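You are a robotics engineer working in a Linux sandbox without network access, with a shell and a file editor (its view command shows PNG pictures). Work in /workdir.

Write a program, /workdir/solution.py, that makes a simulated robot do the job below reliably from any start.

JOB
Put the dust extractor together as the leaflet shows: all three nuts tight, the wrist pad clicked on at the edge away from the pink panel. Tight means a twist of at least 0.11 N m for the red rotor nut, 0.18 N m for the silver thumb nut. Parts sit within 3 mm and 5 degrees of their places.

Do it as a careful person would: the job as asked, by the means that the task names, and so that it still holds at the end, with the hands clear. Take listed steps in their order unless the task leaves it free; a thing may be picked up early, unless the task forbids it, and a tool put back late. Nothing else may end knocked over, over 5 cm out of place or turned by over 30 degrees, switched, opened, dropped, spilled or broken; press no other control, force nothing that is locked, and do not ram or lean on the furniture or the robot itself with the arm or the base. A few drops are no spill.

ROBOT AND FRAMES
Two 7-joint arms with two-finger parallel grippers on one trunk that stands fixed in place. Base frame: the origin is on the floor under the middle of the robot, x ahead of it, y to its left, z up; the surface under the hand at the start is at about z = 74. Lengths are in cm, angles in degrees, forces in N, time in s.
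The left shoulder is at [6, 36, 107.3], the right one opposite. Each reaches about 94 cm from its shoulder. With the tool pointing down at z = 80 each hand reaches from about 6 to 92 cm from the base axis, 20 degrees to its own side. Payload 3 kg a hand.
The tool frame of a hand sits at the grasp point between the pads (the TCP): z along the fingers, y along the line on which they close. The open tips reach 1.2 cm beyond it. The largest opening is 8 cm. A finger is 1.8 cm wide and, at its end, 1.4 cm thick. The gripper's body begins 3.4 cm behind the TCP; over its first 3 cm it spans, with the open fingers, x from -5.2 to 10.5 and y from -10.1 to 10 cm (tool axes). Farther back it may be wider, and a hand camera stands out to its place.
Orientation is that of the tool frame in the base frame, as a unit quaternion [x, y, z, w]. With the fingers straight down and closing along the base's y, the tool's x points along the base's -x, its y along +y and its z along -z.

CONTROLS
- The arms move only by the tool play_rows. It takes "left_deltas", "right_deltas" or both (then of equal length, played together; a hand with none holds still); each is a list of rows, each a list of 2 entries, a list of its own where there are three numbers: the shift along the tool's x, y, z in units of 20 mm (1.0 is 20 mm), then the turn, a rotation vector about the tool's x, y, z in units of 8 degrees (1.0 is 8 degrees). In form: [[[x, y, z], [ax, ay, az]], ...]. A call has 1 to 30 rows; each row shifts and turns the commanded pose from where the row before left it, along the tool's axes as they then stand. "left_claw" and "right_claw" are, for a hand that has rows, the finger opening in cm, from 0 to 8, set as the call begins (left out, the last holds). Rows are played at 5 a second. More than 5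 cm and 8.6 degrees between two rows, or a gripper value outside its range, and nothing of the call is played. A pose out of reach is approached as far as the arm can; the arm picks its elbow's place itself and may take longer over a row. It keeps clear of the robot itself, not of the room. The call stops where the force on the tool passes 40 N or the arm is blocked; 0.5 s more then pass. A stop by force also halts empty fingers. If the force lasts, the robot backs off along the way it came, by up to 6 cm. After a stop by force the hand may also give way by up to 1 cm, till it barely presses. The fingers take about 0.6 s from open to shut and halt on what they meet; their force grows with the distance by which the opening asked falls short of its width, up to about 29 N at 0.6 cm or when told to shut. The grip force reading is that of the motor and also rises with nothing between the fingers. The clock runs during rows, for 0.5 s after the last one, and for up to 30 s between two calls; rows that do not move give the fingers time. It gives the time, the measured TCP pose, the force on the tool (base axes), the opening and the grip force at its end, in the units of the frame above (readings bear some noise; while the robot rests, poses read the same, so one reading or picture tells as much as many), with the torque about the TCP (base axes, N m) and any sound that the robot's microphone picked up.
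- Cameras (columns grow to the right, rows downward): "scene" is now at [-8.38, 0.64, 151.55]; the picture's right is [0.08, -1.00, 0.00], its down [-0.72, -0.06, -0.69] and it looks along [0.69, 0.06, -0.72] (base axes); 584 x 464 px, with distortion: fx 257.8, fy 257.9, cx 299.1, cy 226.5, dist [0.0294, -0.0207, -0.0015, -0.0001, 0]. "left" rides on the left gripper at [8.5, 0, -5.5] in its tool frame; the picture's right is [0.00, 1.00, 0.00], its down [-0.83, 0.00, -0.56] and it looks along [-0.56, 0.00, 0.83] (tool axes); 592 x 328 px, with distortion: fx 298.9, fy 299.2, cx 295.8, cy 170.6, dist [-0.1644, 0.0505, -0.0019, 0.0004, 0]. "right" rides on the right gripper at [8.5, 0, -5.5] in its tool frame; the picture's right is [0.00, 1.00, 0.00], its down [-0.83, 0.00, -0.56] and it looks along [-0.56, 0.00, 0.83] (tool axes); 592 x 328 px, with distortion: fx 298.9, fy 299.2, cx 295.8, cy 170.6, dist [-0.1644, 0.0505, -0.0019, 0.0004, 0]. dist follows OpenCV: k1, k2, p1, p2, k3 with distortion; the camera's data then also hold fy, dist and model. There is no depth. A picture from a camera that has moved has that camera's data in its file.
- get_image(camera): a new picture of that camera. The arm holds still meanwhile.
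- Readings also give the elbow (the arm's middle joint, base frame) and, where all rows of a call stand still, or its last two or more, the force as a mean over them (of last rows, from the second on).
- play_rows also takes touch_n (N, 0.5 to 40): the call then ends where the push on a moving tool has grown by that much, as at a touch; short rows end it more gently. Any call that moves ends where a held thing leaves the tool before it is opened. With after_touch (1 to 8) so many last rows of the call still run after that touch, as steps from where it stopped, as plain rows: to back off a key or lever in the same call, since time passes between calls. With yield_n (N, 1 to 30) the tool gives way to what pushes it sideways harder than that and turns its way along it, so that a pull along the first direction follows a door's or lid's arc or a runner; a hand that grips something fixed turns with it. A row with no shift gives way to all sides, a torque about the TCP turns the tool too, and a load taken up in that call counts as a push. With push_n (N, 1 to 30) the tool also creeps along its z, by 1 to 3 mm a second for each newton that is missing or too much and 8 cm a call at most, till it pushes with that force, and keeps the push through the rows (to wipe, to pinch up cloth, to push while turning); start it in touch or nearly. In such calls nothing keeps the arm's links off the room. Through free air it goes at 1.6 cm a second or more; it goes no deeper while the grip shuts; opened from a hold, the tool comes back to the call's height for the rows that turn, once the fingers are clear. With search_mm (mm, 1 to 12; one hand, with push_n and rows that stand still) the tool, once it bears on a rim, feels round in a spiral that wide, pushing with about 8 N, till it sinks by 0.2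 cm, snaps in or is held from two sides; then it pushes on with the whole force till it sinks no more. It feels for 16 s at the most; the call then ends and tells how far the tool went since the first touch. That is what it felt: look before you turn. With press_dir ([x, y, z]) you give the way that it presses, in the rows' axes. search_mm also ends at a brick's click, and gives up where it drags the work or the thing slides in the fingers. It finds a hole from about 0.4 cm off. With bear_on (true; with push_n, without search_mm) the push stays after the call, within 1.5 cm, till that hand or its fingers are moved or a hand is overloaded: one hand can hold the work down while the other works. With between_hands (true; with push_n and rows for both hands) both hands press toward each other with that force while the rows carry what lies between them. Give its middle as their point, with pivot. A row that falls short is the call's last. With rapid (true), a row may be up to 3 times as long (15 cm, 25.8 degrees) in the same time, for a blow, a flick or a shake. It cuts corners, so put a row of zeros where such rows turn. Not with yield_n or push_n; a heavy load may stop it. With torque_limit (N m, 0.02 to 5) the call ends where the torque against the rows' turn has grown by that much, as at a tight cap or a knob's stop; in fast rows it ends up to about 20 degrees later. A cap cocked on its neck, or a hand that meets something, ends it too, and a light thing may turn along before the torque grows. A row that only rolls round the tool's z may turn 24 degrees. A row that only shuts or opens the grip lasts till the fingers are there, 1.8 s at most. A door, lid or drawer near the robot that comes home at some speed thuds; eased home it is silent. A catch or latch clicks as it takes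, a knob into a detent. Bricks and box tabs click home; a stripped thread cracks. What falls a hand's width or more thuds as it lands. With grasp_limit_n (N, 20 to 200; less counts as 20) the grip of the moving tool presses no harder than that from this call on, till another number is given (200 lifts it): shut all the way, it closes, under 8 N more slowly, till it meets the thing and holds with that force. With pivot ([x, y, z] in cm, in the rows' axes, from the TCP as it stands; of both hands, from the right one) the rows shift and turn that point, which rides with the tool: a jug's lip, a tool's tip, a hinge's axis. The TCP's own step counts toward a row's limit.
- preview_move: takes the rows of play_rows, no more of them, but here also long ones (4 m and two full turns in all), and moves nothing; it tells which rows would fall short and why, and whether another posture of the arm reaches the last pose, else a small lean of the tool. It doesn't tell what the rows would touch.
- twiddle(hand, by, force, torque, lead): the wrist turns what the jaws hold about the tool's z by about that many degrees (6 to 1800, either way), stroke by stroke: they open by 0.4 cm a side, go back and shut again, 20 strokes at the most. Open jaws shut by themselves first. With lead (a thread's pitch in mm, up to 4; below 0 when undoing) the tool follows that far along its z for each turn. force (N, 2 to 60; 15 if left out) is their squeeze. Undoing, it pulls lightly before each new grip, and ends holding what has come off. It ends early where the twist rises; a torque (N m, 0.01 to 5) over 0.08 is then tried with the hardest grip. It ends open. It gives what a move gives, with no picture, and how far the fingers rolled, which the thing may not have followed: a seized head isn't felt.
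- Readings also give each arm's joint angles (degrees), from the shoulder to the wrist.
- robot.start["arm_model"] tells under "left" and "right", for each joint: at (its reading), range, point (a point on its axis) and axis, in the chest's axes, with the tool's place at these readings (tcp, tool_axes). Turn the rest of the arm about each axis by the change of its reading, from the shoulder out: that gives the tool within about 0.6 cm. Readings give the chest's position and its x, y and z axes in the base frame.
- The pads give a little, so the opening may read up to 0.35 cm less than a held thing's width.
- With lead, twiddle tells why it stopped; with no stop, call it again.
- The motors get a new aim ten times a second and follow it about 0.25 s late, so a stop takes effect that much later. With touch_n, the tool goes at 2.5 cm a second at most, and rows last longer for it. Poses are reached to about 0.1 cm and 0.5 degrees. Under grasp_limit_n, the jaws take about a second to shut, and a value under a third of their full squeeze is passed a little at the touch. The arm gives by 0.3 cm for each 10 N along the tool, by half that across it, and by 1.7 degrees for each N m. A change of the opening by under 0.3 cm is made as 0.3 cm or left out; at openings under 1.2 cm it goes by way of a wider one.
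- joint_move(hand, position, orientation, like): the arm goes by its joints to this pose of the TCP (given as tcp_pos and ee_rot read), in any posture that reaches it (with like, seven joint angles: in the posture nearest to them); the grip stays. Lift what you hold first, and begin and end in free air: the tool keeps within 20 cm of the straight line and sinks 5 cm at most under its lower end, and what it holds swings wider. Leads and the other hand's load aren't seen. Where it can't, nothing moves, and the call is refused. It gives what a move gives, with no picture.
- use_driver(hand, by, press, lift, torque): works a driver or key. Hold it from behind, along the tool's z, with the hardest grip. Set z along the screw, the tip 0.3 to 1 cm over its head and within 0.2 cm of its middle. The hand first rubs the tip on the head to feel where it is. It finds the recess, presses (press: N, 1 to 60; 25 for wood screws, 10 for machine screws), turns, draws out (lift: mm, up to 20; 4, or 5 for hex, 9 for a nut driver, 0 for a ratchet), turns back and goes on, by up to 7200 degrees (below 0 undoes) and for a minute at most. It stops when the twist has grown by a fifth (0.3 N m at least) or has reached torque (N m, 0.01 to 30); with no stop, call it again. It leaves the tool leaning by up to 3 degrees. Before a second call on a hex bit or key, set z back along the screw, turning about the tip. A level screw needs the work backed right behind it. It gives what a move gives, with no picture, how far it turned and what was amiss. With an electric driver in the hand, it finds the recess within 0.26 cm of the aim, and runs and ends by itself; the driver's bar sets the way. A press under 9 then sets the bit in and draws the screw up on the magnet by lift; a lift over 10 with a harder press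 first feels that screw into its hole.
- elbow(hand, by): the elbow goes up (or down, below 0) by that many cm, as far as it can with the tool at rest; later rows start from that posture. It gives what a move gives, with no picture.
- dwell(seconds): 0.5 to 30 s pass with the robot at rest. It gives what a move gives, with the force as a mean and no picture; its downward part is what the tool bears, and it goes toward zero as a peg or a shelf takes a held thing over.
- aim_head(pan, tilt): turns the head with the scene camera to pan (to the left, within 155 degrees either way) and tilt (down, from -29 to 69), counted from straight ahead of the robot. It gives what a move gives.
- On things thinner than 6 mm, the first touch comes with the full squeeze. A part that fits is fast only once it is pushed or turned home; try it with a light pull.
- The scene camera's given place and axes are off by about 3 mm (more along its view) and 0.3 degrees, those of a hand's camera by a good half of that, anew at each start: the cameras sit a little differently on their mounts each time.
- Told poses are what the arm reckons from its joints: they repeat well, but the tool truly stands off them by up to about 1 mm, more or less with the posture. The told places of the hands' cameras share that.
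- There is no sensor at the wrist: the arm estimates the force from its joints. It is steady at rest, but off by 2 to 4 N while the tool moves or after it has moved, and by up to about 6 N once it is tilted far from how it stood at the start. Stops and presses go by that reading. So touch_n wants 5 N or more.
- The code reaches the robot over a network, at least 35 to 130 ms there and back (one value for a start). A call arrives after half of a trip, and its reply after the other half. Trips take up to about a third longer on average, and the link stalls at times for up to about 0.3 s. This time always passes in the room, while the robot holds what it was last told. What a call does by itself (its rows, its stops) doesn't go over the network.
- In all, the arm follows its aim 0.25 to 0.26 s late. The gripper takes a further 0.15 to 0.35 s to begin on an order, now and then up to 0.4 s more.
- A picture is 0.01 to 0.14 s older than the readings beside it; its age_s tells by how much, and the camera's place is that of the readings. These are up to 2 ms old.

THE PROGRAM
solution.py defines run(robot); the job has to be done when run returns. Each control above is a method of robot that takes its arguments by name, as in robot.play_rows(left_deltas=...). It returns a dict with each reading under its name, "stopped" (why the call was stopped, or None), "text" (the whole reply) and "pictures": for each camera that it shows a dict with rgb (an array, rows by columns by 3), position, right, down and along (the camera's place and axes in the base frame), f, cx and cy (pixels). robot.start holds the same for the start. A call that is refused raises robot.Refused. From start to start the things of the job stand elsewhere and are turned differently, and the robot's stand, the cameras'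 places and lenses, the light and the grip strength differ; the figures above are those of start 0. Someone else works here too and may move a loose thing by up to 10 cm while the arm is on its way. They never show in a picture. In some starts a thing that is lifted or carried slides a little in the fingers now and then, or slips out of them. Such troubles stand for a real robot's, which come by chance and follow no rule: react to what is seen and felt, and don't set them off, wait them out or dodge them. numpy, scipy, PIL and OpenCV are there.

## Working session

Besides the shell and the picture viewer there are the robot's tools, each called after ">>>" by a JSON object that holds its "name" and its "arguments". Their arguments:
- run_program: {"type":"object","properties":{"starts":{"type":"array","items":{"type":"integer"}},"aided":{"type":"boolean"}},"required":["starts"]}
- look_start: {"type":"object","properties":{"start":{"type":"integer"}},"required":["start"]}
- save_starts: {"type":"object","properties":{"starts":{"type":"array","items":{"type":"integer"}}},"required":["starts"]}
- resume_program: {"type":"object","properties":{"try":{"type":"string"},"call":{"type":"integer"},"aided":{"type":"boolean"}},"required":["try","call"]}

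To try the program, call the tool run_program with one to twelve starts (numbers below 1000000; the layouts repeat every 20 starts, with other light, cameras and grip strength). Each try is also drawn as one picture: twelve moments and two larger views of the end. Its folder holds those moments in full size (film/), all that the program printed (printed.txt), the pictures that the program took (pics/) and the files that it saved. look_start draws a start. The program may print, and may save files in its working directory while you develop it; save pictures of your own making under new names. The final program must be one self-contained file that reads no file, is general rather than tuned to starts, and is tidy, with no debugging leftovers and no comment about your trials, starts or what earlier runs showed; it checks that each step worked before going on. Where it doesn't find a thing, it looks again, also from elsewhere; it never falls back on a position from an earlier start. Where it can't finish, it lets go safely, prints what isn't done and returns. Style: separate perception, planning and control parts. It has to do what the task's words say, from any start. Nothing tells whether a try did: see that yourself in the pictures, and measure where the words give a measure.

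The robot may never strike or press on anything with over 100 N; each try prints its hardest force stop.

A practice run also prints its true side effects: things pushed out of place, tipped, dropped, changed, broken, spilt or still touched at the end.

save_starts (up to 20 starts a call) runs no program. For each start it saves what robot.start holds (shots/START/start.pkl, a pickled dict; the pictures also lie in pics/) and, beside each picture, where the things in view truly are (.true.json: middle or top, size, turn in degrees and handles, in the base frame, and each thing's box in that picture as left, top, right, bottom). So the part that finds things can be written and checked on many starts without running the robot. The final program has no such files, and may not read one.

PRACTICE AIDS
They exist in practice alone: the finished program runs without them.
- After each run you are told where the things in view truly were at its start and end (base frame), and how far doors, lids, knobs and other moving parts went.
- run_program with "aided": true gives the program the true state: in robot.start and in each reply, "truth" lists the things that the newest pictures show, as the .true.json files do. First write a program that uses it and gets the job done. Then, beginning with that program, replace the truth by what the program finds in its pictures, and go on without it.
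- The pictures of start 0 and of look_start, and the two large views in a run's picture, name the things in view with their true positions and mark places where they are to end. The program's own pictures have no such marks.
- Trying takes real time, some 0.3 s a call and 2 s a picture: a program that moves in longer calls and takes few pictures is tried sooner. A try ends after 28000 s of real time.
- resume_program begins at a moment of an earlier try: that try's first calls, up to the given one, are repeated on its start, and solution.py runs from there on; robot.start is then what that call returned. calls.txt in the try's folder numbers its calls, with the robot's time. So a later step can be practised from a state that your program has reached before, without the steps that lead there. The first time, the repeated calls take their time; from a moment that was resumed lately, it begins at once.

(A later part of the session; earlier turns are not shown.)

>>> {"name": "run_program", "arguments": {"starts": [0,1,2,3,4,6,8,9,10,11,12,13], "aided": true}}

```text
start 0: the program ran to its end; ended at 744 s after 444 calls; force stops 0; side effects: none; picture: runs/024_start0/film.png
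truly, at the start (base frame, cm): extractor housing middle [73.3, 4.3, 78.6], turned -1.0 degrees; extractor rotor middle [52.2, 27.9, 75.7], turned 28.0 degrees; filter frame middle [73.2, 34.7, 76.2], turned -92.0 degrees; filter cartridge middle [55.7, -10.0, 76.0], turned -179.0 degrees; filter cartridge middle [56.6, -20.6, 76.0], turned -90.0 degrees; extractor grille middle [76.7, -19.7, 75.6], turned -113.0 degrees; red rotor nut middle [49.6, 40.6, 75.3], turned 105.0 degrees; silver thumb nut middle [57.9, 42.7, 75.4], turned -92.0 degrees; silver thumb nut middle [63.2, 45.8, 75.4], turned 10.0 degrees; wrist pad middle [56.6, -28.8, 75.9], turned 0.0 degrees; rotor board middle [65.2, 34.9, 74.4], turned -92.0 degrees; filter board middle [65.6, -20.0, 74.4], turned -90.0 degrees
truly, at the end (base frame, cm): extractor housing middle [67.5, 5.2, 78.6], turned -2.0 degrees; filter frame middle [67.6, 5.3, 80.0], turned 178.0 degrees; filter cartridge middle [64.3, 5.5, 80.1], turned 178.0 degrees; filter cartridge middle [70.9, 5.2, 80.1], turned -2.0 degrees; extractor grille middle [67.6, 5.3, 82.2], turned -2.0 degrees; silver thumb nut middle [75.1, 4.9, 82.3], turned -148.0 degrees; silver thumb nut middle [59.9, 5.6, 82.3], turned -72.0 degrees; wrist pad middle [67.8, 10.5, 82.9], turned -3.0 degrees; rotor board middle [65.2, 34.9, 74.4], turned -92.0 degrees; filter board middle [65.6, -20.0, 74.4], turned -90.0 degrees; black powder jar middle [74.6, -44.0, 76.1], turned -90.0 degrees; purple powder jar middle [74.6, -50.5, 76.1], turned -90.0 degrees; yellow powder jar middle [81.1, -44.0, 76.1], turned -90.0 degrees; beige powder jar middle [81.1, -50.5, 76.1], turned -90.0 degrees; door lever middle [23.9, 72.2, 102.1], turned to -0.0 degrees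 (shut 0.0, open 40.0)
truly, parts that move: door lever turns from 0 (shut) to 40 (open) degrees: -0 at the start, -0 to -0 on the way, -0 at the end
The extractor is assembled.

start 1: the program ran to its end; ended at 769 s after 442 calls; force stops 0; side effects: none; picture: runs/024_start1/film.png
truly, at the start (base frame, cm): extractor housing middle [64.1, 0.0, 78.6], turned -9.0 degrees; extractor rotor middle [56.1, 16.6, 75.7], turned 91.0 degrees; filter frame middle [73.9, 24.1, 76.2], turned -87.0 degrees; filter cartridge middle [55.7, -21.1, 76.0], turned -87.0 degrees; filter cartridge middle [56.3, -29.9, 76.0], turned -87.0 degrees; extractor grille middle [73.6, -23.6, 75.6], turned -90.0 degrees; red rotor nut middle [50.1, 32.8, 75.3], turned -54.0 degrees; silver thumb nut middle [58.1, 30.9, 75.4], turned -87.0 degrees; silver thumb nut middle [63.6, 31.2, 75.4], turned -87.0 degrees; wrist pad middle [60.6, -39.5, 75.9], turned -105.0 degrees; filter board middle [65.2, -28.8, 74.4], turned -87.0 degrees; rotor board middle [65.9, 23.8, 74.4], turned -87.0 degrees; door lever middle [23.9, 62.2, 102.1], turned to -0.0 degrees (shut 0.0, open 40.0)
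truly, at the end (base frame, cm): extractor housing middle [63.6, 0.1, 78.6], turned -11.0 degrees; filter frame middle [63.6, 0.1, 80.0], turned 169.0 degrees; filter cartridge middle [66.9, -0.5, 80.1], turned -11.0 degrees; filter cartridge middle [60.4, 0.7, 80.1], turned -11.0 degrees; extractor grille middle [63.6, 0.1, 82.2], turned -11.0 degrees; silver thumb nut middle [56.1, 1.6, 82.3], turned -157.0 degrees; silver thumb nut middle [71.0, -1.3, 82.3], turned -151.0 degrees; wrist pad middle [64.6, 5.3, 82.9], turned 169.0 degrees; filter board middle [65.2, -28.8, 74.4], turned -87.0 degrees; rotor board middle [65.9, 23.8, 74.4], turned -87.0 degrees; door lever middle [23.9, 62.2, 102.1], turned to -0.0 degrees (shut 0.0, open 40.0); black powder jar middle [74.6, -54.0, 76.1], turned -90.0 degrees; purple powder jar middle [74.6, -60.5, 76.1], turned -90.0 degrees
truly, parts that move: door lever turns from 0 (shut) to 40 (open) degrees: -0 at the start, -0 to -0 on the way, -0 at the end
The extractor is assembled.

start 2: the program ran to its end; ended at 843 s after 498 calls; force stops 0; side effects: none; picture: runs/024_start2/film.png
truly, at the start (base frame, cm): extractor housing middle [71.2, -8.0, 78.6], turned -90.0 degrees; extractor rotor middle [56.9, 15.7, 75.7], turned -11.0 degrees; filter frame middle [78.0, 16.8, 76.2], turned 2.0 degrees; filter cartridge middle [61.5, -24.7, 76.0], turned -92.0 degrees; filter cartridge middle [61.2, -33.5, 76.0], turned -92.0 degrees; extractor grille middle [80.3, -37.1, 75.6], turned -11.0 degrees; red rotor nut middle [57.6, 27.5, 75.3], turned -90.0 degrees; silver thumb nut middle [63.1, 27.5, 75.4], turned -90.0 degrees; silver thumb nut middle [68.7, 29.0, 75.4], turned 40.0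 degrees; wrist pad middle [60.9, -41.7, 75.9], turned -2.0 degrees; rotor board middle [70.6, 20.0, 74.4], turned -90.0 degrees; filter board middle [70.2, -33.2, 74.4], turned -92.0 degrees
truly, at the end (base frame, cm): extractor housing middle [66.2, -3.9, 78.6], turned -92.0 degrees; filter frame middle [66.3, -3.9, 80.0], turned 88.0 degrees; filter cartridge middle [66.3, -7.2, 80.1], turned -92.0 degrees; filter cartridge middle [66.4, -0.6, 80.1], turned -91.0 degrees; extractor grille middle [66.2, -3.9, 82.2], turned -92.0 degrees; silver thumb nut middle [66.0, -11.5, 82.3], turned -147.0 degrees; silver thumb nut middle [66.5, 3.7, 82.3], turned -13.0 degrees; wrist pad middle [71.4, -4.0, 82.9], turned 88.0 degrees; door lever middle [28.8, 57.2, 102.1], turned to -0.0 degrees (shut 0.0, open 40.0); filter board middle [70.2, -33.2, 74.4], turned -92.0 degrees; rotor board middle [70.6, 20.0, 74.4], turned -90.0 degrees
truly, parts that move: door lever turns from 0 (shut) to 40 (open) degrees: -0 at the start, -0 to -0 on the way, -0 at the end
rotor: the left hand was stopped: stopped in row 5 (left hand): the held thing left the tool; the commanded pose is now the measured one
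silver nut: the left hand was stopped: stopped in row 7 (left hand): the held thing left the tool; the commanded pose is now the measured one
The extractor is assembled.

start 3: the program ran to its end; ended at 726 s after 453 calls; force stops 2, the hardest at 40 N; side effects: none; picture: runs/024_start3/film.png
truly, at the start (base frame, cm): extractor housing middle [62.9, -1.5, 78.6], turned 5.0 degrees; extractor rotor middle [46.6, 21.5, 75.7], turned -90.0 degrees; filter frame middle [63.6, 25.0, 76.2], turned -90.0 degrees; filter cartridge middle [46.5, -22.0, 76.0], turned -88.0 degrees; filter cartridge middle [46.7, -30.8, 76.0], turned -88.0 degrees; extractor grille middle [69.4, -32.2, 75.6], turned -93.0 degrees; red rotor nut middle [40.5, 32.2, 75.3], turned 123.0 degrees; silver thumb nut middle [48.1, 32.5, 75.4], turned -90.0 degrees; silver thumb nut middle [52.8, 36.6, 75.1], turned -32.0 degrees; wrist pad middle [46.9, -39.0, 75.9], turned 2.0 degrees; rotor board middle [55.6, 25.0, 74.4], turned -90.0 degrees; filter board middle [55.7, -29.9, 74.4], turned -88.0 degrees; dust extractor leaflet middle [86.4, 12.2, 87.3], turned -91.0 degrees
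truly, at the end (base frame, cm): extractor housing middle [53.2, -8.1, 78.6], turned 3.0 degrees; filter frame middle [53.3, -8.1, 80.0], turned -177.0 degrees; filter cartridge middle [50.1, -8.2, 80.1], turned 3.0 degrees; filter cartridge middle [56.7, -7.9, 80.1], turned 3.0 degrees; extractor grille middle [53.2, -8.2, 82.2], turned 3.0 degrees; silver thumb nut middle [60.8, -7.7, 82.3], turned -158.0 degrees; silver thumb nut middle [52.8, 36.6, 75.1], turned -32.0 degrees; wrist pad middle [46.9, -39.0, 75.9], turned 2.0 degrees; filter board middle [55.7, -29.9, 74.4], turned -88.0 degrees; rotor board middle [55.6, 25.0, 74.4], turned -90.0 degrees; black powder jar middle [64.6, -54.0, 76.1], turned -90.0 degrees; yellow powder jar middle [71.1, -54.0, 76.1], turned -90.0 degrees; purple powder jar middle [64.6, -60.5, 76.1], turned -90.0 degrees; beige powder jar middle [71.1, -60.5, 76.1], turned -90.0 degrees; green lacquer bottle middle [77.6, -54.0, 77.4], turned -90.0 degrees; door lever middle [13.9, 62.2, 102.1], turned to -0.0 degrees (shut 0.0, open 40.0)
truly, parts that move: door lever turns from 0 (shut) to 40 (open) degrees: -0 at the start, -0 to -0 on the way, -0 at the end
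rotor: the left hand was stopped: stopped in row 4 (left hand): the held thing left the tool; the commanded pose is now the measured one
silver nut: the hand needs more room for it
silver nut: the fingers came down on something
silver nut: the left hand was stopped: stopped in row 4 (left hand): the force on the tool passed its limit at 40 N (the readings are from after the stop); the commanded pose is now the measured one
silver nut: the right hand was stopped: stopped in row 4 (right hand): the force on the tool passed its limit at 40 N (the readings are from after the stop); the commanded pose is now the measured one
silver nut: the hand needs more room for it
silver nut: it has moved
silver nut: the right hand falls short of its aim
Not done: silver nut, wrist pad

start 4: the program ran to its end; ended at 777 s after 446 calls; force stops 0; side effects: none; picture: runs/024_start4/film.png
truly, at the start (base frame, cm): extractor housing middle [68.0, -9.6, 78.6], turned -136.0 degrees; extractor rotor middle [51.1, 10.1, 75.7], turned 177.0 degrees; filter frame middle [73.6, 20.0, 76.2], turned -90.0 degrees; filter cartridge middle [56.6, -26.8, 76.0], turned -90.0 degrees; filter cartridge middle [56.6, -35.6, 76.0], turned -90.0 degrees; extractor grille middle [77.0, -38.2, 75.6], turned 1.0 degrees; red rotor nut middle [50.4, 21.5, 75.3], turned -112.0 degrees; silver thumb nut middle [58.1, 27.5, 75.4], turned -90.0 degrees; silver thumb nut middle [63.6, 27.5, 75.4], turned -90.0 degrees; wrist pad middle [56.6, -43.8, 75.9], turned 0.0 degrees; filter board middle [65.6, -35.0, 74.4], turned -90.0 degrees; rotor board middle [65.6, 20.0, 74.4], turned -90.0 degrees; door lever middle [23.9, 57.2, 102.1], turned to -0.0 degrees (shut 0.0,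 open 40.0)
truly, at the end (base frame, cm): extractor housing middle [65.8, -10.3, 78.6], turned -139.0 degrees; filter frame middle [65.8, -10.4, 80.0], turned -139.0 degrees; filter cartridge middle [68.4, -8.2, 80.1], turned -139.0 degrees; filter cartridge middle [63.5, -12.5, 80.1], turned -139.0 degrees; extractor grille middle [65.8, -10.3, 82.2], turned -138.0 degrees; silver thumb nut middle [60.1, -15.4, 82.3], turned -150.0 degrees; silver thumb nut middle [71.5, -5.3, 82.3], turned -142.0 degrees; wrist pad middle [69.3, -14.2, 82.9], turned 41.0 degrees; filter board middle [65.6, -35.0, 74.4], turned -90.0 degrees; door lever middle [23.9, 57.2, 102.1], turned to -0.0 degrees (shut 0.0, open 40.0); rotor board middle [65.6, 20.0, 74.4], turned -90.0 degrees; black powder jar middle [74.6, -59.0, 76.1], turned -90.0 degrees
truly, parts that move: door lever turns from 0 (shut) to 40 (open) degrees: -0 at the start, -0 to -0 on the way, -0 at the end
The extractor is assembled.

start 6: the program ran to its end; ended at 928 s after 535 calls; force stops 0; side effects: none; picture: runs/024_start6/film.png
truly, at the start (base frame, cm): extractor housing middle [70.3, -9.0, 78.6], turned 92.0 degrees; extractor rotor middle [50.3, 13.5, 75.7], turned -136.0 degrees; filter frame middle [73.6, 20.0, 76.2], turned -90.0 degrees; filter cartridge middle [58.4, -27.4, 76.0], turned -88.0 degrees; filter cartridge middle [56.6, -35.6, 76.0], turned -90.0 degrees; extractor grille middle [73.6, -35.0, 75.6], turned -90.0 degrees; red rotor nut middle [49.3, 26.0, 75.3], turned 63.0 degrees; silver thumb nut middle [58.1, 27.5, 75.4], turned -90.0 degrees; silver thumb nut middle [63.6, 27.5, 75.4], turned -90.0 degrees; wrist pad middle [56.6, -43.8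, 75.9], turned 0.0 degrees; rotor board middle [65.6, 20.0, 74.4], turned -90.0 degrees; filter board middle [65.6, -35.0, 74.4], turned -90.0 degrees
truly, at the end (base frame, cm): extractor housing middle [64.7, -6.0, 78.6], turned 88.0 degrees; filter frame middle [64.7, -6.0, 80.0], turned -92.0 degrees; filter cartridge middle [64.8, -2.7, 80.1], turned -92.0 degrees; filter cartridge middle [64.6, -9.3, 80.1], turned -92.0 degrees; extractor grille middle [64.6, -6.1, 82.2], turned 88.0 degrees; silver thumb nut middle [64.4, -13.6, 82.3], turned -124.0 degrees; silver thumb nut middle [65.0, 1.6, 82.3], turned -148.0 degrees; wrist pad middle [59.4, -5.9, 82.9], turned 88.0 degrees; filter board middle [65.6, -35.0, 74.4], turned -90.0 degrees; door lever middle [23.9, 57.2, 102.1], turned to -0.0 degrees (shut 0.0, open 40.0); rotor board middle [65.6, 20.0, 74.4], turned -90.0 degrees; black powder jar middle [74.6, -59.0, 76.1], turned -90.0 degrees
truly, parts that move: door lever turns from 0 (shut) to 40 (open) degrees: -0 at the start, -0 to -0 on the way, -0 at the end
frame: the left hand was stopped: stopped in row 5 (left hand): the held thing left the tool; the commanded pose is now the measured one
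frame: it sits askew in the fingers
silver nut: the left hand was stopped: stopped in row 4 (left hand): the held thing left the tool; the commanded pose is now the measured one
silver nut: the left hand was stopped: stopped in row 6 (left hand): the held thing left the tool; the commanded pose is now the measured one
The extractor is assembled.

start 8: the program ran to its end; ended at 291 s after 168 calls; force stops 1, the hardest at 40 N; side effects: none; picture: runs/024_start8/film.png
truly, at the start (base frame, cm): extractor housing middle [52.2, 3.9, 78.6], turned -54.0 degrees; extractor rotor middle [37.7, 27.3, 75.7], turned 128.0 degrees; filter frame middle [58.3, 30.2, 76.2], turned -92.0 degrees; filter cartridge middle [42.2, -15.0, 76.0], turned -91.0 degrees; filter cartridge middle [42.5, -25.1, 76.0], turned -80.0 degrees; extractor grille middle [59.0, -23.6, 75.6], turned -91.0 degrees; red rotor nut middle [34.1, 42.1, 75.1], turned 144.0 degrees; silver thumb nut middle [43.0, 38.1, 75.4], turned -92.0 degrees; silver thumb nut middle [48.5, 37.9, 75.4], turned -92.0 degrees; wrist pad middle [41.8, -32.0, 75.9], turned -1.0 degrees; rotor board middle [50.3, 30.4, 74.4], turned -92.0 degrees; filter board middle [51.0, -23.4, 74.4], turned -91.0 degrees; dust extractor leaflet middle [84.8, 7.6, 87.3], turned -101.0 degrees
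truly, at the end (base frame, cm): extractor housing middle [52.2, 3.9, 78.6], turned -54.0 degrees; extractor rotor middle [52.2, 3.9, 76.3], turned 108.0 degrees; filter frame middle [58.5, 30.3, 76.2], turned -92.0 degrees; filter cartridge middle [42.2, -15.0, 76.0], turned -91.0 degrees; filter cartridge middle [42.5, -25.1, 76.0], turned -80.0 degrees; extractor grille middle [59.0, -23.6, 75.6], turned -91.0 degrees; red rotor nut middle [38.1, 18.4, 74.5], turned -126.0 degrees; silver thumb nut middle [43.3, 38.3, 75.4], turned -92.0 degrees; silver thumb nut middle [48.8, 38.1, 75.4], turned -92.0 degrees; wrist pad middle [41.8, -32.0, 75.9], turned -1.0 degrees; rotor board middle [50.6, 30.6, 74.4], turned -92.0 degrees; filter board middle [51.0, -23.4, 74.4], turned -91.0 degrees; black powder jar middle [59.6, -49.0, 76.1], turned -90.0 degrees; yellow powder jar middle [66.1, -49.0, 76.1], turned -90.0 degrees; purple powder jar middle [59.6, -55.5, 76.1], turned -90.0 degrees; beige powder jar middle [66.1, -55.5, 76.1], turned -90.0 degrees
red nut: it leans and is laid flat first
red nut: the left hand was stopped: stopped in row 3 (left hand): the held thing left the tool; the commanded pose is now the measured one
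red nut: the left hand was stopped: stopped in row 11 (left hand): the held thing left the tool; the commanded pose is now the measured one
red nut: the fingers came down on something
red nut: the fingers came down on something
red nut: the fingers came down on something
red nut: the fingers came down on something
Not done: red nut, frame, cartridge, cartridge, grille, silver nut, silver nut, wrist pad

start 9: the program ran to its end; ended at 727 s after 443 calls; force stops 0; side effects: none; picture: runs/024_start9/film.png
truly, at the start (base frame, cm): extractor housing middle [67.2, 2.6, 78.6], turned 90.0 degrees; extractor rotor middle [59.6, 24.7, 75.7], turned -2.0 degrees; filter frame middle [78.6, 30.0, 76.2], turned -90.0 degrees; filter cartridge middle [62.7, -15.7, 76.0], turned -91.0 degrees; filter cartridge middle [62.6, -24.5, 76.0], turned -91.0 degrees; extractor grille middle [81.9, -26.7, 75.6], turned 88.0 degrees; red rotor nut middle [55.5, 37.5, 75.3], turned 135.0 degrees; silver thumb nut middle [63.1, 37.5, 75.4], turned -90.0 degrees; silver thumb nut middle [68.6, 37.5, 75.4], turned -90.0 degrees; wrist pad middle [67.3, -34.4, 75.9], turned 45.0 degrees; rotor board middle [70.6, 30.0, 74.4], turned -90.0 degrees; door lever middle [28.9, 67.2, 102.1], turned to -0.0 degrees (shut 0.0, open 40.0)
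truly, at the end (base frame, cm): extractor housing middle [66.9, 4.2, 78.6], turned 88.0 degrees; filter frame middle [66.9, 4.2, 80.0], turned -92.0 degrees; filter cartridge middle [66.8, 0.9, 80.1], turned -92.0 degrees; filter cartridge middle [67.0, 7.4, 80.1], turned -92.0 degrees; extractor grille middle [66.9, 4.1, 82.2], turned 88.0 degrees; silver thumb nut middle [67.1, 11.8, 82.3], turned -144.0 degrees; silver thumb nut middle [66.6, -3.4, 82.3], turned -158.0 degrees; wrist pad middle [61.7, 4.3, 82.9], turned 88.0 degrees; rotor board middle [70.6, 30.0, 74.4], turned -90.0 degrees; door lever middle [28.9, 67.2, 102.1], turned to -0.0 degrees (shut 0.0, open 40.0); filter board middle [71.6, -24.1, 74.4], turned -91.0 degrees; black powder jar middle [79.6, -49.0, 76.1], turned -90.0 degrees; purple powder jar middle [79.6, -55.5, 76.1], turned -90.0 degrees
truly, parts that move: door lever turns from 0 (shut) to 40 (open) degrees: -0 at the start, -0 to -0 on the way, -0 at the end
The extractor is assembled.

start 10: the program ran to its end; ended at 660 s after 354 calls; force stops 0; side effects: none; picture: runs/024_start10/film.png
truly, at the start (base frame, cm): extractor housing middle [68.2, -4.3, 78.6], turned 65.0 degrees; extractor rotor middle [56.8, 18.7, 75.7], turned -13.0 degrees; filter frame middle [78.3, 20.3, 76.2], turned -94.0 degrees; filter cartridge middle [61.4, -24.3, 76.0], turned -27.0 degrees; filter cartridge middle [61.6, -35.6, 76.0], turned -90.0 degrees; extractor grille middle [78.6, -35.0, 75.6], turned -90.0 degrees; red rotor nut middle [53.2, 31.9, 74.5], turned 146.0 degrees; silver thumb nut middle [63.3, 28.7, 75.4], turned -94.0 degrees; silver thumb nut middle [68.6, 26.1, 75.4], turned -138.0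 degrees; wrist pad middle [61.6, -43.8, 75.9], turned 0.0 degrees; rotor board middle [70.3, 20.8, 74.4], turned -94.0 degrees; filter board middle [70.6, -35.0, 74.4], turned -90.0 degrees; door lever middle [28.9, 57.2, 102.1], turned to -0.0 degrees (shut 0.0, open 40.0)
truly, at the end (base frame, cm): extractor housing middle [64.6, -6.2, 78.6], turned 53.0 degrees; extractor rotor middle [64.7, -6.2, 76.3], turned -119.0 degrees; filter frame middle [73.2, 11.4, 78.1], turned -111.0 degrees; filter cartridge middle [61.4, -24.3, 76.0], turned -27.0 degrees; filter cartridge middle [61.6, -35.6, 76.0], turned -90.0 degrees; extractor grille middle [78.6, -35.0, 75.6], turned -90.0 degrees; red rotor nut middle [64.6, -6.2, 77.9], turned 75.0 degrees; silver thumb nut middle [63.3, 28.7, 75.4], turned -94.0 degrees; silver thumb nut middle [68.6, 26.1, 75.4], turned -138.0 degrees; wrist pad middle [61.6, -43.8, 75.9], turned 0.0 degrees; door lever middle [28.9, 57.2, 102.1], turned to -0.0 degrees (shut 0.0, open 40.0); filter board middle [70.6, -35.0, 74.4], turned -90.0 degrees; rotor board middle [70.3, 20.8, 74.4], turned -94.0 degrees
truly, parts that move: door lever turns from 0 (shut) to 40 (open) degrees: -0 at the start, -0 to -0 on the way, -0 at the end
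frame: the left hand was stopped: stopped in row 8 (left hand): the held thing left the tool; the commanded pose is now the measured one
frame: it is not where it was
frame: it is not where it was
frame: it is not where it was
frame: it is not where it was
frame: it is not where it was
frame: it is not where it was
Not done: frame, cartridge, cartridge, grille, silver nut, silver nut, wrist pad

start 11: the program ran to its end; ended at 717 s after 421 calls; force stops 0; side effects: none; picture: runs/024_start11/film.png
truly, at the start (base frame, cm): extractor housing middle [73.6, -5.8, 78.6], turned -92.0 degrees; extractor rotor middle [59.3, 13.5, 75.7], turned -139.0 degrees; filter frame middle [78.7, 19.3, 76.2], turned -92.0 degrees; filter cartridge middle [62.0, -23.7, 76.0], turned -31.0 degrees; filter cartridge middle [60.9, -35.7, 76.0], turned -88.0 degrees; extractor grille middle [80.7, -38.2, 75.6], turned -70.0 degrees; red rotor nut middle [55.9, 25.3, 75.3], turned 17.0 degrees; silver thumb nut middle [63.4, 27.2, 75.4], turned -92.0 degrees; silver thumb nut middle [68.0, 31.2, 75.1], turned -121.0 degrees; wrist pad middle [63.6, -45.0, 75.9], turned -134.0 degrees; rotor board middle [70.7, 19.5, 74.4], turned -92.0 degrees; door lever middle [28.8, 57.2, 102.1], turned to -0.0 degrees (shut 0.0, open 40.0); filter board middle [69.8, -34.8, 74.4], turned -88.0 degrees
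truly, at the end (base frame, cm): extractor housing middle [66.4, -3.7, 78.6], turned -93.0 degrees; filter frame middle [66.4, -3.7, 80.0], turned -94.0 degrees; filter cartridge middle [66.3, -7.0, 80.1], turned -94.0 degrees; filter cartridge middle [66.7, -0.4, 80.1], turned -93.0 degrees; extractor grille middle [66.4, -3.8, 82.2], turned -94.0 degrees; silver thumb nut middle [66.0, -11.3, 82.3], turned -146.0 degrees; silver thumb nut middle [68.0, 31.2, 75.1], turned -121.0 degrees; wrist pad middle [63.6, -45.0, 75.9], turned -134.0 degrees; door lever middle [28.8, 57.2, 102.1], turned to -0.0 degrees (shut 0.0, open 40.0); filter board middle [69.8, -34.8, 74.4], turned -88.0 degrees; rotor board middle [70.7, 19.5, 74.4], turned -92.0 degrees
truly, parts that move: door lever turns from 0 (shut) to 40 (open) degrees: -0 at the start, -0 to -0 on the way, -0 at the end
frame: it has moved
silver nut: the left hand falls short of its aim
silver nut: the left hand falls short of its aim
silver nut: the left hand falls short of its aim
silver nut: the left hand falls short of its aim
silver nut: the left hand falls short of its aim
silver nut: the left hand falls short of its aim
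silver nut: the left hand falls short of its aim
Not done: silver nut, wrist pad

start 12: the program ran to its end; ended at 824 s after 478 calls; force stops 0; side effects: none; picture: runs/024_start12/film.png
truly, at the start (base frame, cm): extractor housing middle [65.6, -1.7, 78.6], turned 8.0 degrees; extractor rotor middle [47.9, 23.2, 75.7], turned 11.0 degrees; filter frame middle [68.6, 25.0, 76.2], turned -90.0 degrees; filter cartridge middle [50.8, -19.9, 76.0], turned 133.0 degrees; filter cartridge middle [51.5, -29.7, 76.0], turned -93.0 degrees; extractor grille middle [68.6, -26.4, 75.6], turned 102.0 degrees; red rotor nut middle [47.6, 32.5, 75.3], turned -90.0 degrees; silver thumb nut middle [53.1, 32.5, 75.4], turned -90.0 degrees; silver thumb nut middle [58.7, 33.8, 75.4], turned -93.0 degrees; wrist pad middle [51.0, -37.9, 75.9], turned -3.0 degrees; rotor board middle [60.6, 25.0, 74.4], turned -90.0 degrees; filter board middle [60.5, -29.6, 74.4], turned -93.0 degrees; dust extractor leaflet middle [92.8, 9.2, 87.3], turned -89.0 degrees
truly, at the end (base frame, cm): extractor housing middle [62.8, -1.8, 78.6], turned 7.0 degrees; filter frame middle [62.7, -1.8, 80.0], turned -174.0 degrees; filter cartridge middle [59.6, -2.1, 80.1], turned -174.0 degrees; filter cartridge middle [66.1, -1.4, 80.1], turned 6.0 degrees; extractor grille middle [62.7, -1.8, 82.2], turned 6.0 degrees; silver thumb nut middle [70.4, -0.9, 82.3], turned -155.0 degrees; silver thumb nut middle [55.3, -2.6, 82.3], turned -168.0 degrees; wrist pad middle [62.2, 3.4, 82.9], turned 6.0 degrees; filter board middle [60.5, -29.7, 74.4], turned -93.0 degrees; rotor board middle [60.6, 25.0, 74.4], turned -90.0 degrees; black powder jar middle [69.6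, -54.0, 76.1], turned -90.0 degrees; door lever middle [18.9, 62.2, 102.1], turned to -0.0 degrees (shut 0.0, open 40.0); purple powder jar middle [69.6, -60.5, 76.1], turned -90.0 degrees; yellow powder jar middle [76.1, -54.0, 76.1], turned -90.0 degrees; beige powder jar middle [76.1, -60.5, 76.1], turned -90.0 degrees
truly, parts that move: door lever turns from 0 (shut) to 40 (open) degrees: -0 at the start, -0 to -0 on the way, -0 at the end
grille: it has moved
The extractor is assembled.

start 13: the program ran to its end; ended at 621 s after 380 calls; force stops 0; side effects: pressed on panel door leaf with the arm or base; picture: runs/024_start13/film.png
truly, at the start (base frame, cm): extractor housing middle [56.9, -1.7, 78.6], turned -100.0 degrees; extractor rotor middle [41.6, 23.2, 75.7], turned 176.0 degrees; filter frame middle [61.3, 27.7, 76.2], turned 92.0 degrees; filter cartridge middle [40.6, -18.7, 76.0], turned 12.0 degrees; filter cartridge middle [41.6, -30.6, 76.0], turned -90.0 degrees; extractor grille middle [60.8, -34.2, 75.6], turned 121.0 degrees; red rotor nut middle [34.2, 34.3, 75.3], turned -134.0 degrees; silver thumb nut middle [43.1, 32.5, 75.4], turned -90.0 degrees; silver thumb nut middle [48.6, 32.5, 75.4], turned -90.0 degrees; wrist pad middle [41.6, -38.8, 75.9], turned 0.0 degrees; rotor board middle [50.6, 25.0, 74.4], turned -90.0 degrees; filter board middle [50.6, -30.0, 74.4], turned -90.0 degrees
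truly, at the end (base frame, cm): extractor housing middle [56.8, -1.6, 78.6], turned -104.0 degrees; filter frame middle [56.8, -1.6, 80.0], turned 77.0 degrees; filter cartridge middle [57.4, 1.7, 80.1], turned -103.0 degrees; filter cartridge middle [55.9, -4.7, 80.1], turned -103.0 degrees; extractor grille middle [56.8, -1.6, 82.2], turned -103.0 degrees; silver thumb nut middle [43.1, 32.5, 75.4], turned -90.0 degrees; silver thumb nut middle [55.0, -9.0, 82.3], turned -165.0 degrees; wrist pad middle [41.6, -38.8, 75.9], turned 0.0 degrees; rotor board middle [50.6, 25.0, 74.4], turned -90.0 degrees; filter board middle [50.6, -30.0, 74.4], turned -90.0 degrees; black powder jar middle [59.6, -54.0, 76.1], turned -90.0 degrees; yellow powder jar middle [66.1, -54.0, 76.1], turned -90.0 degrees; purple powder jar middle [59.6, -60.5, 76.1], turned -90.0 degrees; green lacquer bottle middle [72.6, -54.0, 77.4], turned -90.0 degrees; beige powder jar middle [66.1, -60.5, 76.1], turned -90.0 degrees; orange lacquer bottle middle [72.6, -60.5, 77.4], turned -90.0 degrees
 something outside); the commanded pose is now the measured one
While clearing the hand: the left hand was stopped: stopped in row 3 (left hand): the arm was blocked (forearm on something outside); the commanded pose is now the measured one
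silver nut: the left hand was stopped: stopped in row 8 (left hand): the arm was blocked (forearm on something outside); the commanded pose is now the measured one
While clearing the hand: the left hand was stopped: stopped in row 3 (left hand): the arm was blocked (forearm on something outside); the commanded pose is now the measured one
silver nut: the left hand was stopped: stopped in row 9 (left hand): the arm was blocked (forearm on something outside); the commanded pose is now the measured one
While clearing the hand: the left hand was stopped: stopped in row 2 (left hand): the arm was blocked (forearm on something outside); the commanded pose is now the measured one
silver nut: the left hand was stopped: stopped in row 11 (left hand): the arm was blocked (forearm on something outside); the commanded pose is now the measured one
While clearing the hand: the left hand was stopped: stopped in row 3 (left hand): the arm was blocked (forearm on something outside); the commanded pose is now the measured one
silver nut: the left hand was stopped: stopped in row 11 (left hand): the arm was blocked (forearm on something outside); the commanded pose is now the measured one
While clearing the hand: the left hand was stopped: stopped in row 2 (left hand): the arm was blocked (forearm on something outside); the commanded pose is now the measured one
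silver nut: the left hand was stopped: stopped in row 11 (left hand): the arm was blocked (forearm on something outside); the commanded pose is now the measured one
While clearing the hand: the left hand was stopped: stopped in row 3 (left hand): the arm was blocked (forearm on something outside); the commanded pose is now the measured one
silver nut: the left hand was stopped: stopped in row 11 (left hand): the arm was blocked (forearm on something outside); the commanded pose is now the measured one
While clearing the hand: the left hand was stopped: stopped in row 2 (left hand): the arm was blocked (forearm on something outside); the commanded pose is now the measured one
While clearing the hand: the left hand was stopped: stopped in row 3 (left hand): the arm was blocked (forearm on something outside); the commanded pose is now the measured one
Not done: silver nut, wrist pad
```

```bash
cd /workdir; cat > L2 <<'E'
#!/bin/bash
# L2 dir pattern before after
grep -v "shot\|off aim\|slide_plan None" runs/$1/log.txt | sed -E "s/ Mz [-0-9.]+//; s/\(left hand\)|\(right hand\)//; s/; the commanded pose is now the measured one//; s/^ +//; s/  +/ /g" | grep -m${5:-1} -B$3 -A$4 -- "$2" | cut -c1-${W:-170}
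E
chmod +x L2; for s in 2 3 6 8 10; do echo == $s; ./L2 024_start$s "c[0-9].*held thing left" 3 0 5; done
```

```text
== 2
107.3 c57 l 3 p [56.81, 15.8, 79.34] h-15.2 F [0.3, 0.2, -0.2] w 4.99 0.1 j7 1.6 ey 26.22 
109.7 c58 l 9 {'touch_n': 6.0} p [56.77, 15.75, 77.17] h-15.2 F [0.9, -1.6, -0.6] w 4.99 0.1 j7 1.3 ey 25.7 
111.4 c59 l 1 {'claw': 0} p [56.77, 15.75, 77.18] h-15.2 F [0.5, -1.8, -0.9] w 3.29 31.4 j7 1.3 ey 25.7 
112.7 c60 l 5 p [56.8, 15.77, 78.67] h-15.1 F [0.5, -0.1, -3.5] w 0.0 24.1 j7 1.6 ey 26.11 ['stopped in row 5 : the held thing left the tool']
--
629.7 c382 l 1 {'claw': 0} p [68.57, 29.07, 76.2] h0.1 F [1.6, 0.0, 1.3] w 2.46 31.1 j7 2.5 ey 31.5 
631.3 c383 l 5 p [68.56, 29.11, 77.67] h0.1 F [1.2, 0.1, -2.4] w 2.46 31.2 j7 2.6 ey 31.61 
632.9 c384 l 5 p [68.55, 29.08, 86.24] h0.1 F [1.6, -0.9, -3.6] w 2.46 31.6 j7 3.5 ey 32.19 
634.9 c385 l 12 p [67.27, 14.92, 86.22] h-15.6 F [1.8, -0.9, -0.5] w 0.0 24.5 j7 3.2 ey 28.11 ['heard: thud', 'stopped in row 7 : the held thing left the tool']
== 3
83.8 c46 l 1 {'claw': 0} p [46.6, 21.49, 77.22] h-15.1 F [0.2, -1.5, -0.6] w 3.22 38.1 j7 -0.8 ey 28.49 
85.2 c47 l 4 p [46.51, 21.55, 78.69] h-15.1 F [-0.1, 0.0, -1.5] w 3.22 38.0 j7 -0.3 ey 29.01 
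86.7 c48 l 5 p [46.53, 21.54, 87.22] h-15.1 F [0.5, -1.5, -0.2] w 3.22 38.0 j7 4.0 ey 32.58 
88.0 c49 l 13 p [51.76, 14.17, 87.17] h-20.7 F [0.0, -1.8, 0.3] w 0.0 27.9 j7 3.3 ey 29.11 ['heard: thud', 'stopped in row 4 : the held thing left the tool']
== 6
344.5 c209 l 9 {'touch_n': 6.0} p [73.61, 19.91, 77.06] h0.1 F [-1.6, 0.7, 0.9] w 2.57 0.0 j7 15.0 ey 29.7 
345.6 c210 l 1 {'claw': 0} p [73.6, 19.9, 77.07] h0.1 F [-2.6, 0.4, 1.7] w 0.74 42.8 j7 15.0 ey 29.7 
347.2 c211 l 5 p [73.61, 19.91, 78.6] h0.1 F [-1.4, -0.3, -3.1] w 0.74 42.8 j7 15.0 ey 29.8 
348.6 c212 l 5 p [73.61, 19.9, 87.0] h0.1 F [-0.5, 1.0, -1.5] w 0.0 33.6 j7 14.8 ey 30.4 ['stopped in row 5 : the held thing left the tool']
--
685.0 c412 l 1 {'claw': 0} p [58.09, 27.43, 76.19] h-14.9 F [-1.9, 1.3, 0.6] w 2.46 42.6 j7 -5.4 ey 32.4 
686.5 c413 l 5 p [58.13, 27.45, 77.7] h-14.9 F [-2.3, 0.6, -2.1] w 2.46 42.9 j7 -5.4 ey 32.6 
688.1 c414 l 5 p [58.05, 27.46, 86.26] h-14.9 F [-1.5, 0.2, -1.8] w 2.46 43.0 j7 -5.5 ey 33.42 
689.3 c415 l 18 p [59.46, 18.71, 86.21] h-20.3 F [-1.5, 2.2, -0.5] w 0.0 33.3 j7 -0.4 ey 30.78 ['stopped in row 4 : the held thing left the tool']
--
731.9 c431 l 1 {'claw': 0} p [58.84, 23.18, 76.26] h-14.9 F [-1.6, 2.1, 0.3] w 2.46 42.8 j7 -0.1 ey 30.81 
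733.5 c432 l 5 p [58.84, 23.18, 77.74] h-14.9 F [-2.4, 0.9, -2.5] w 2.46 42.6 j7 -0.2 ey 31.0 
735.0 c433 l 5 p [58.76, 23.18, 86.27] h-14.8 F [-0.7, -0.2, -3.1] w 2.46 42.9 j7 -0.5 ey 32.22 
736.7 c434 l 16 p [60.86, 10.01, 86.23] h-23.9 F [-1.1, 1.9, -0.5] w 0.0 30.5 j7 4.2 ey 27.99 ['heard: thud', 'stopped in row 6 : the held thing left the tool']
== 8
154.9 c85 l 9 {'touch_n': 6.0} p [37.57, 37.2, 76.13] h-0.3 F [1.0, -3.9, -1.2] w 4.03 0.1 j7 -64.4 ey 16.3 
156.2 c86 l 1 {'claw': 0} p [37.58, 37.2, 76.13] h-0.3 F [1.1, -4.0, -1.2] w 2.34 44.2 j7 -64.4 ey 16.4 
157.8 c87 l 5 p [37.55, 37.22, 77.64] h-0.3 F [2.5, -0.5, -1.3] w 2.34 44.4 j7 -60.9 ey 17.69 
158.8 c88 l 5 p [37.61, 37.18, 82.66] h-0.3 F [2.9, -1.3, -2.7] w 0.0 30.8 j7 -47.3 ey 20.69 ['stopped in row 3 : the held thing left the tool']
--
187.4 c105 l 5 p [37.45, 37.26, 77.59] h0.1 F [2.4, -1.4, 0.8] w 2.34 43.4 j7 -59.3 ey 19.99 
189.0 c106 l 5 p [37.43, 37.24, 86.15] h0.1 F [2.8, -0.9, 0.1] w 2.34 44.1 j7 -40.0 ey 20.51 
190.7 c107 l 0 {'hand': 'left', 'by': 10} p [37.38, 37.25, 86.12] h0.1 F [2.8, -2.1, -2.9] w 2.34 43.9 j7 -17.9 ey 31.01 
193.3 c108 l 16 p [47.25, 14.8, 86.11] h-23.2 F [3.8, -1.1, -1.0] w 0.0 34.0 j7 18.4 ey 35.29 ['heard: thud', 'stopped in row 11 : the held thing left the tool']
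== 10
314.1 c184 l 1 {'claw': 0} p [78.38, 20.32, 77.08] h-3.8 F [-0.7, 1.0, 0.7] w 0.76 30.0 j7 -1.8 ey 24.71 
315.7 c185 l 5 p [78.41, 20.27, 78.62] h-3.8 F [0.0, -0.1, -1.2] w 0.72 29.4 j7 -1.7 ey 24.82 
317.3 c186 l 5 p [78.39, 20.33, 87.06] h-3.8 F [-0.4, 0.6, -2.0] w 0.72 30.6 j7 -1.5 ey 24.9 
319.3 c187 l 12 p [71.85, 4.7, 87.04] h-19.9 F [-0.3, 0.3, -0.7] w 0.0 23.2 j7 -2.4 ey 20.21 ['stopped in row 8 : the held thing left the tool']
```

```bash
cd /workdir && W=200 ./L2 024_start3 "needs more room" 6 75 | grep -v "track_level\|^[0-9.]* c[0-9]* . [0-9]* p .*[0-9] $" | head -70
```

```text
591.0 > make_room silver nut call 364
593.7 c365 l 8 {'claw': 7.0} p [55.59, 11.4, 89.81] h18.8 F [0.4, -0.5, -1.0] w 6.99 0.0 j7 39.9 ey 26.59 
596.7 c367 l 12 {'claw': 7.0} p [57.2, 14.97, 89.78] h-67.4 F [-0.4, -0.2, 0.3] w 6.99 0.1 j7 -46.3 ey 29.2 
596.7 find silver nut 0.43(55.64 5.87 73.90 y-1.1 t48.7) 0.41(63.73 5.54 73.27 y-0.6 t48.8) 0.40(52.80 6.30 74.47 y-0.7 t48.8) 1.5s
596.7 located (55.80 5.87 73.88 y-1.1 t49.0) T[65.7 -2.2 81.7 y-160 t0]
596.7 slide_plan [ 0. -6. 0.] 
596.7 ## silver nut: the hand needs more room for it
596.7 > let_go call 368
599.6 c369 l 1 {'claw': 8.0} p [57.19, 14.95, 89.8] h-67.3 F [-0.2, -0.6, 0.6] w 7.98 0.0 j7 -46.2 ey 29.2 
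600.7 > make_room silver nut call 370
600.7 slide_plan [ 0. -6. 0.] 
606.1 c372 r 10 {'claw': 6.0} p [57.9, -2.35, 92.08] h33.0 F [-2.8, -0.8, -0.6] w 6.01 0.1 j7 3.0 ey -26.69 
607.1 c374 r 2 {'claw': 3.4} p [57.93, -3.05, 90.01] h32.5 F [-1.2, -1.0, 0.7] w 3.41 0.1 j7 3.1 ey -26.52 
610.8 c376 r 9 {'touch_n': 6.0} p [58.0, -3.06, 83.08] h32.5 F [-1.7, -0.5, 1.6] w 3.41 0.1 j7 4.1 ey -25.09 
612.0 c377 r 1 {'claw': 0} p [57.99, -3.04, 83.08] h32.5 F [-0.1, 0.0, 1.1] w 1.69 38.4 j7 4.2 ey -25.09 
615.1 c378 r 12 {'touch_n': 18} p [57.94, -8.71, 83.07] h32.8 F [-1.6, 4.6, -1.1] w 1.69 38.4 j7 -1.1 ey -27.4 
616.5 c379 r 1 {'claw': 3.4} p [57.94, -8.7, 83.07] h32.8 F [-0.3, -0.3, -1.0] w 3.41 0.1 j7 -1.1 ey -27.4 
619.0 c381 r 2 {'claw': 6.0} p [57.97, -8.17, 92.0] h28.5 F [-1.4, -1.5, -0.3] w 6.01 0.1 j7 2.5 ey -28.79 
624.0 c384 l 10 {'claw': 7.0} p [53.13, 4.69, 89.66] h11.5 F [-1.2, -1.0, -1.3] w 6.99 0.1 j7 45.5 ey 26.57 
627.0 c386 l 12 {'claw': 7.0} p [55.24, 8.1, 89.84] h-74.6 F [0.6, -0.6, -1.1] w 6.99 0.1 j7 -40.8 ey 29.2 
627.0 find silver nut 0.42(59.34 0.87 74.35 y-1.8 t49.6) 0.40(51.73 -4.73 73.84 y7.6 t43.0) 1.5s
627.0 located (59.56 0.81 74.21 y-2.1 t52.0) T[65.7 -7.4 81.7 y-157 t0]
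630.0 c388 l 4 {'claw': 4.0} p [59.59, 0.33, 89.84] h-83.8 F [-0.3, -0.6, -0.5] w 3.98 0.0 j7 -45.2 ey 25.8 
631.4 approach (59.51 0.81 74.35 y-1.9 t53.0) T[65.7 -7.4 81.7 y-157 t0] heading -85
632.4 c391 l 2 {'claw': 4.0} p [59.54, 0.36, 81.65] h-85.2 F [-0.1, -0.9, 0.1] w 3.98 0.2 j7 -44.8 ey 24.39 
634.7 c393 l 9 {'touch_n': 6.0} p [59.56, 0.27, 78.26] h-85.2 F [-0.9, 0.3, 3.3] w 3.98 0.0 j7 -44.2 ey 23.7 ['stopped in row 3 : the force on the tool changed by as much as was asked']
635.8 c394 l 9 {'touch_n': 6.0} p [59.55, 0.25, 78.26] h-85.2 F [0.4, -0.9, 0.5] w 3.98 0.0 j7 -44.2 ey 23.7 ['stopped in row 3 : the force on the tool changed by as much as was asked']
635.8 ## silver nut: the fingers came down on something
635.8 > let_go call 394
637.2 c395 l 1 {'claw': 5.48} p [59.55, 0.25, 78.26] h-85.2 F [0.4, -1.0, 0.4] w 5.49 0.0 j7 -44.2 ey 23.7 
639.3 > make_room silver nut call 396
642.6 c397 l 13 {'claw': 7.0} p [56.82, -0.23, 89.81] h9.4 F [0.0, -1.5, -0.8] w 6.99 0.1 j7 44.4 ey 23.7 
645.6 c399 l 12 {'claw': 7.0} p [59.02, 2.98, 89.87] h-76.9 F [-1.1, -2.2, -0.9] w 6.99 0.1 j7 -39.3 ey 27.11 
645.6 find silver nut 0.42(56.84 -3.15 73.65 y9.5 t53.2) 1.5s
645.6 located (56.84 -3.10 73.76 y9.7 t53.7) T[65.7 -7.4 81.7 y-157 t0]
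648.5 c401 l 3 {'claw': 4.0} p [56.83, -3.65, 89.78] h-84.8 F [0.1, -2.4, -0.9] w 3.98 0.1 j7 -40.3 ey 24.9 
649.8 c402 l 4 p [56.87, -3.65, 83.62] h-84.8 F [-2.4, 2.0, 3.0] w 4.03 0.6 j7 -39.9 ey 23.39 ['stopped in row 4 : the force on the tool passed its limit at 40 N (the readings are from after the stop)
649.8 ## silver nut: the left hand was stopped: stopped in row 4 : the force on the tool passed its limit at 40 N (the readings are from after the stop)
649.8 > let_go call 402
651.0 c403 l 1 {'claw': 5.53} p [56.9, -3.65, 83.62] h-84.7 F [-1.0, 0.8, 2.7] w 5.51 0.0 j7 -39.7 ey 23.39 
654.6 c405 l 7 {'claw': 6.0} p [54.22, -8.51, 91.97] h-42.6 F [0.1, -0.4, -1.1] w 6.01 0.0 j7 3.7 ey 22.3 
654.6 judge silver nut sup 0.20 col 1.00 [ 0.09 -0.04 0.11] tilt 0.1
654.6 seated False T[65.7 -7.4 81.7 y-157 t0] T[58.1 -8.0 74.0 y5 t0]
654.6 > make_room silver nut call 406
660.6 c408 r 10 {'claw': 7.0} p [54.16, -3.01, 89.69] h-10.6 F [-0.8, -1.5, -1.3] w 6.99 0.1 j7 49.2 ey -27.31 
663.6 c410 r 12 {'claw': 7.0} p [56.33, -6.3, 89.86] h75.4 F [-1.9, 0.2, -2.0] w 6.99 0.0 j7 -35.9 ey -30.39 
663.6 find silver nut 0.46(62.52 -7.38 74.93 y2.1 t48.0) 0.44(60.01 -7.90 74.87 y2.3 t48.8) 1.5s
663.6 located (60.02 -7.87 74.85 y2.4 t48.8) T[65.7 -7.4 81.7 y-157 t0]
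667.8 c412 r 10 {'claw': 4.0} p [60.47, -7.79, 89.85] h7.3 F [-1.2, -1.2, -1.5] w 4.0 0.0 j7 24.6 ey -28.59 
669.1 c413 r 4 p [60.52, -7.83, 82.92] h7.5 F [-1.9, -2.0, 4.0] w 3.98 0.1 j7 25.7 ey -27.49 ['stopped in row 4 : the force on the tool passed its limit at 40 N (the readings are from after the stop)'
669.1 ## silver nut: the right hand was stopped: stopped in row 4 : the force on the tool passed its limit at 40 N (the readings are from after the stop)
669.1 > let_go call 413
670.2 c414 r 1 {'claw': 5.48} p [60.51, -7.84, 82.92] h7.5 F [-0.4, -1.3, 0.9] w 5.51 0.0 j7 25.7 ey -27.49 
673.3 c416 r 4 {'claw': 6.0} p [54.19, -8.43, 92.06] h29.7 F [-0.1, -0.6, -2.2] w 6.01 0.0 j7 4.1 ey -30.22 
673.3 judge silver nut sup 0.17 col 1.00 [-0.12 -0.12 0.03] tilt 0.1
673.3 seated False T[65.7 -7.4 81.7 y-157 t0] T[58.1 -8.0 74.0 y5 t0]
673.3 > make_room silver nut call 417
675.4 c418 r 7 {'claw': 7.0} p [57.91, -6.9, 89.75] h-15.9 F [-2.8, 0.4, -1.1] w 6.99 0.1 j7 48.6 ey -28.0 
678.4 c420 r 12 {'claw': 7.0} p [59.64, -10.5, 89.81] h70.5 F [-2.1, 0.6, -1.8] w 6.99 0.1 j7 -37.1 ey -31.39 
678.4 find silver nut 0.42(70.16 -7.08 73.85 y2.7 t42.8) 0.42(71.48 -17.50 73.37 y2.9 t43.0) 0.41(66.91 -10.60 74.31 y2.2 t45.4) 1.4s
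678.4 located (66.73 -10.64 74.56 y2.5 t46.5) T[65.7 -7.4 81.7 y-157 t0]
678.4 slide_plan [-11. 0. 0.] 
678.4 ## silver nut: the hand needs more room for it
678.4 > let_go call 421
681.2 c422 r 1 {'claw': 8.0} p [59.64, -10.49, 89.82] h70.4 F [-2.2, 0.7, -1.7] w 8.01 0.1 j7 -37.0 ey -31.39 
682.3 > make_room silver nut call 423
```

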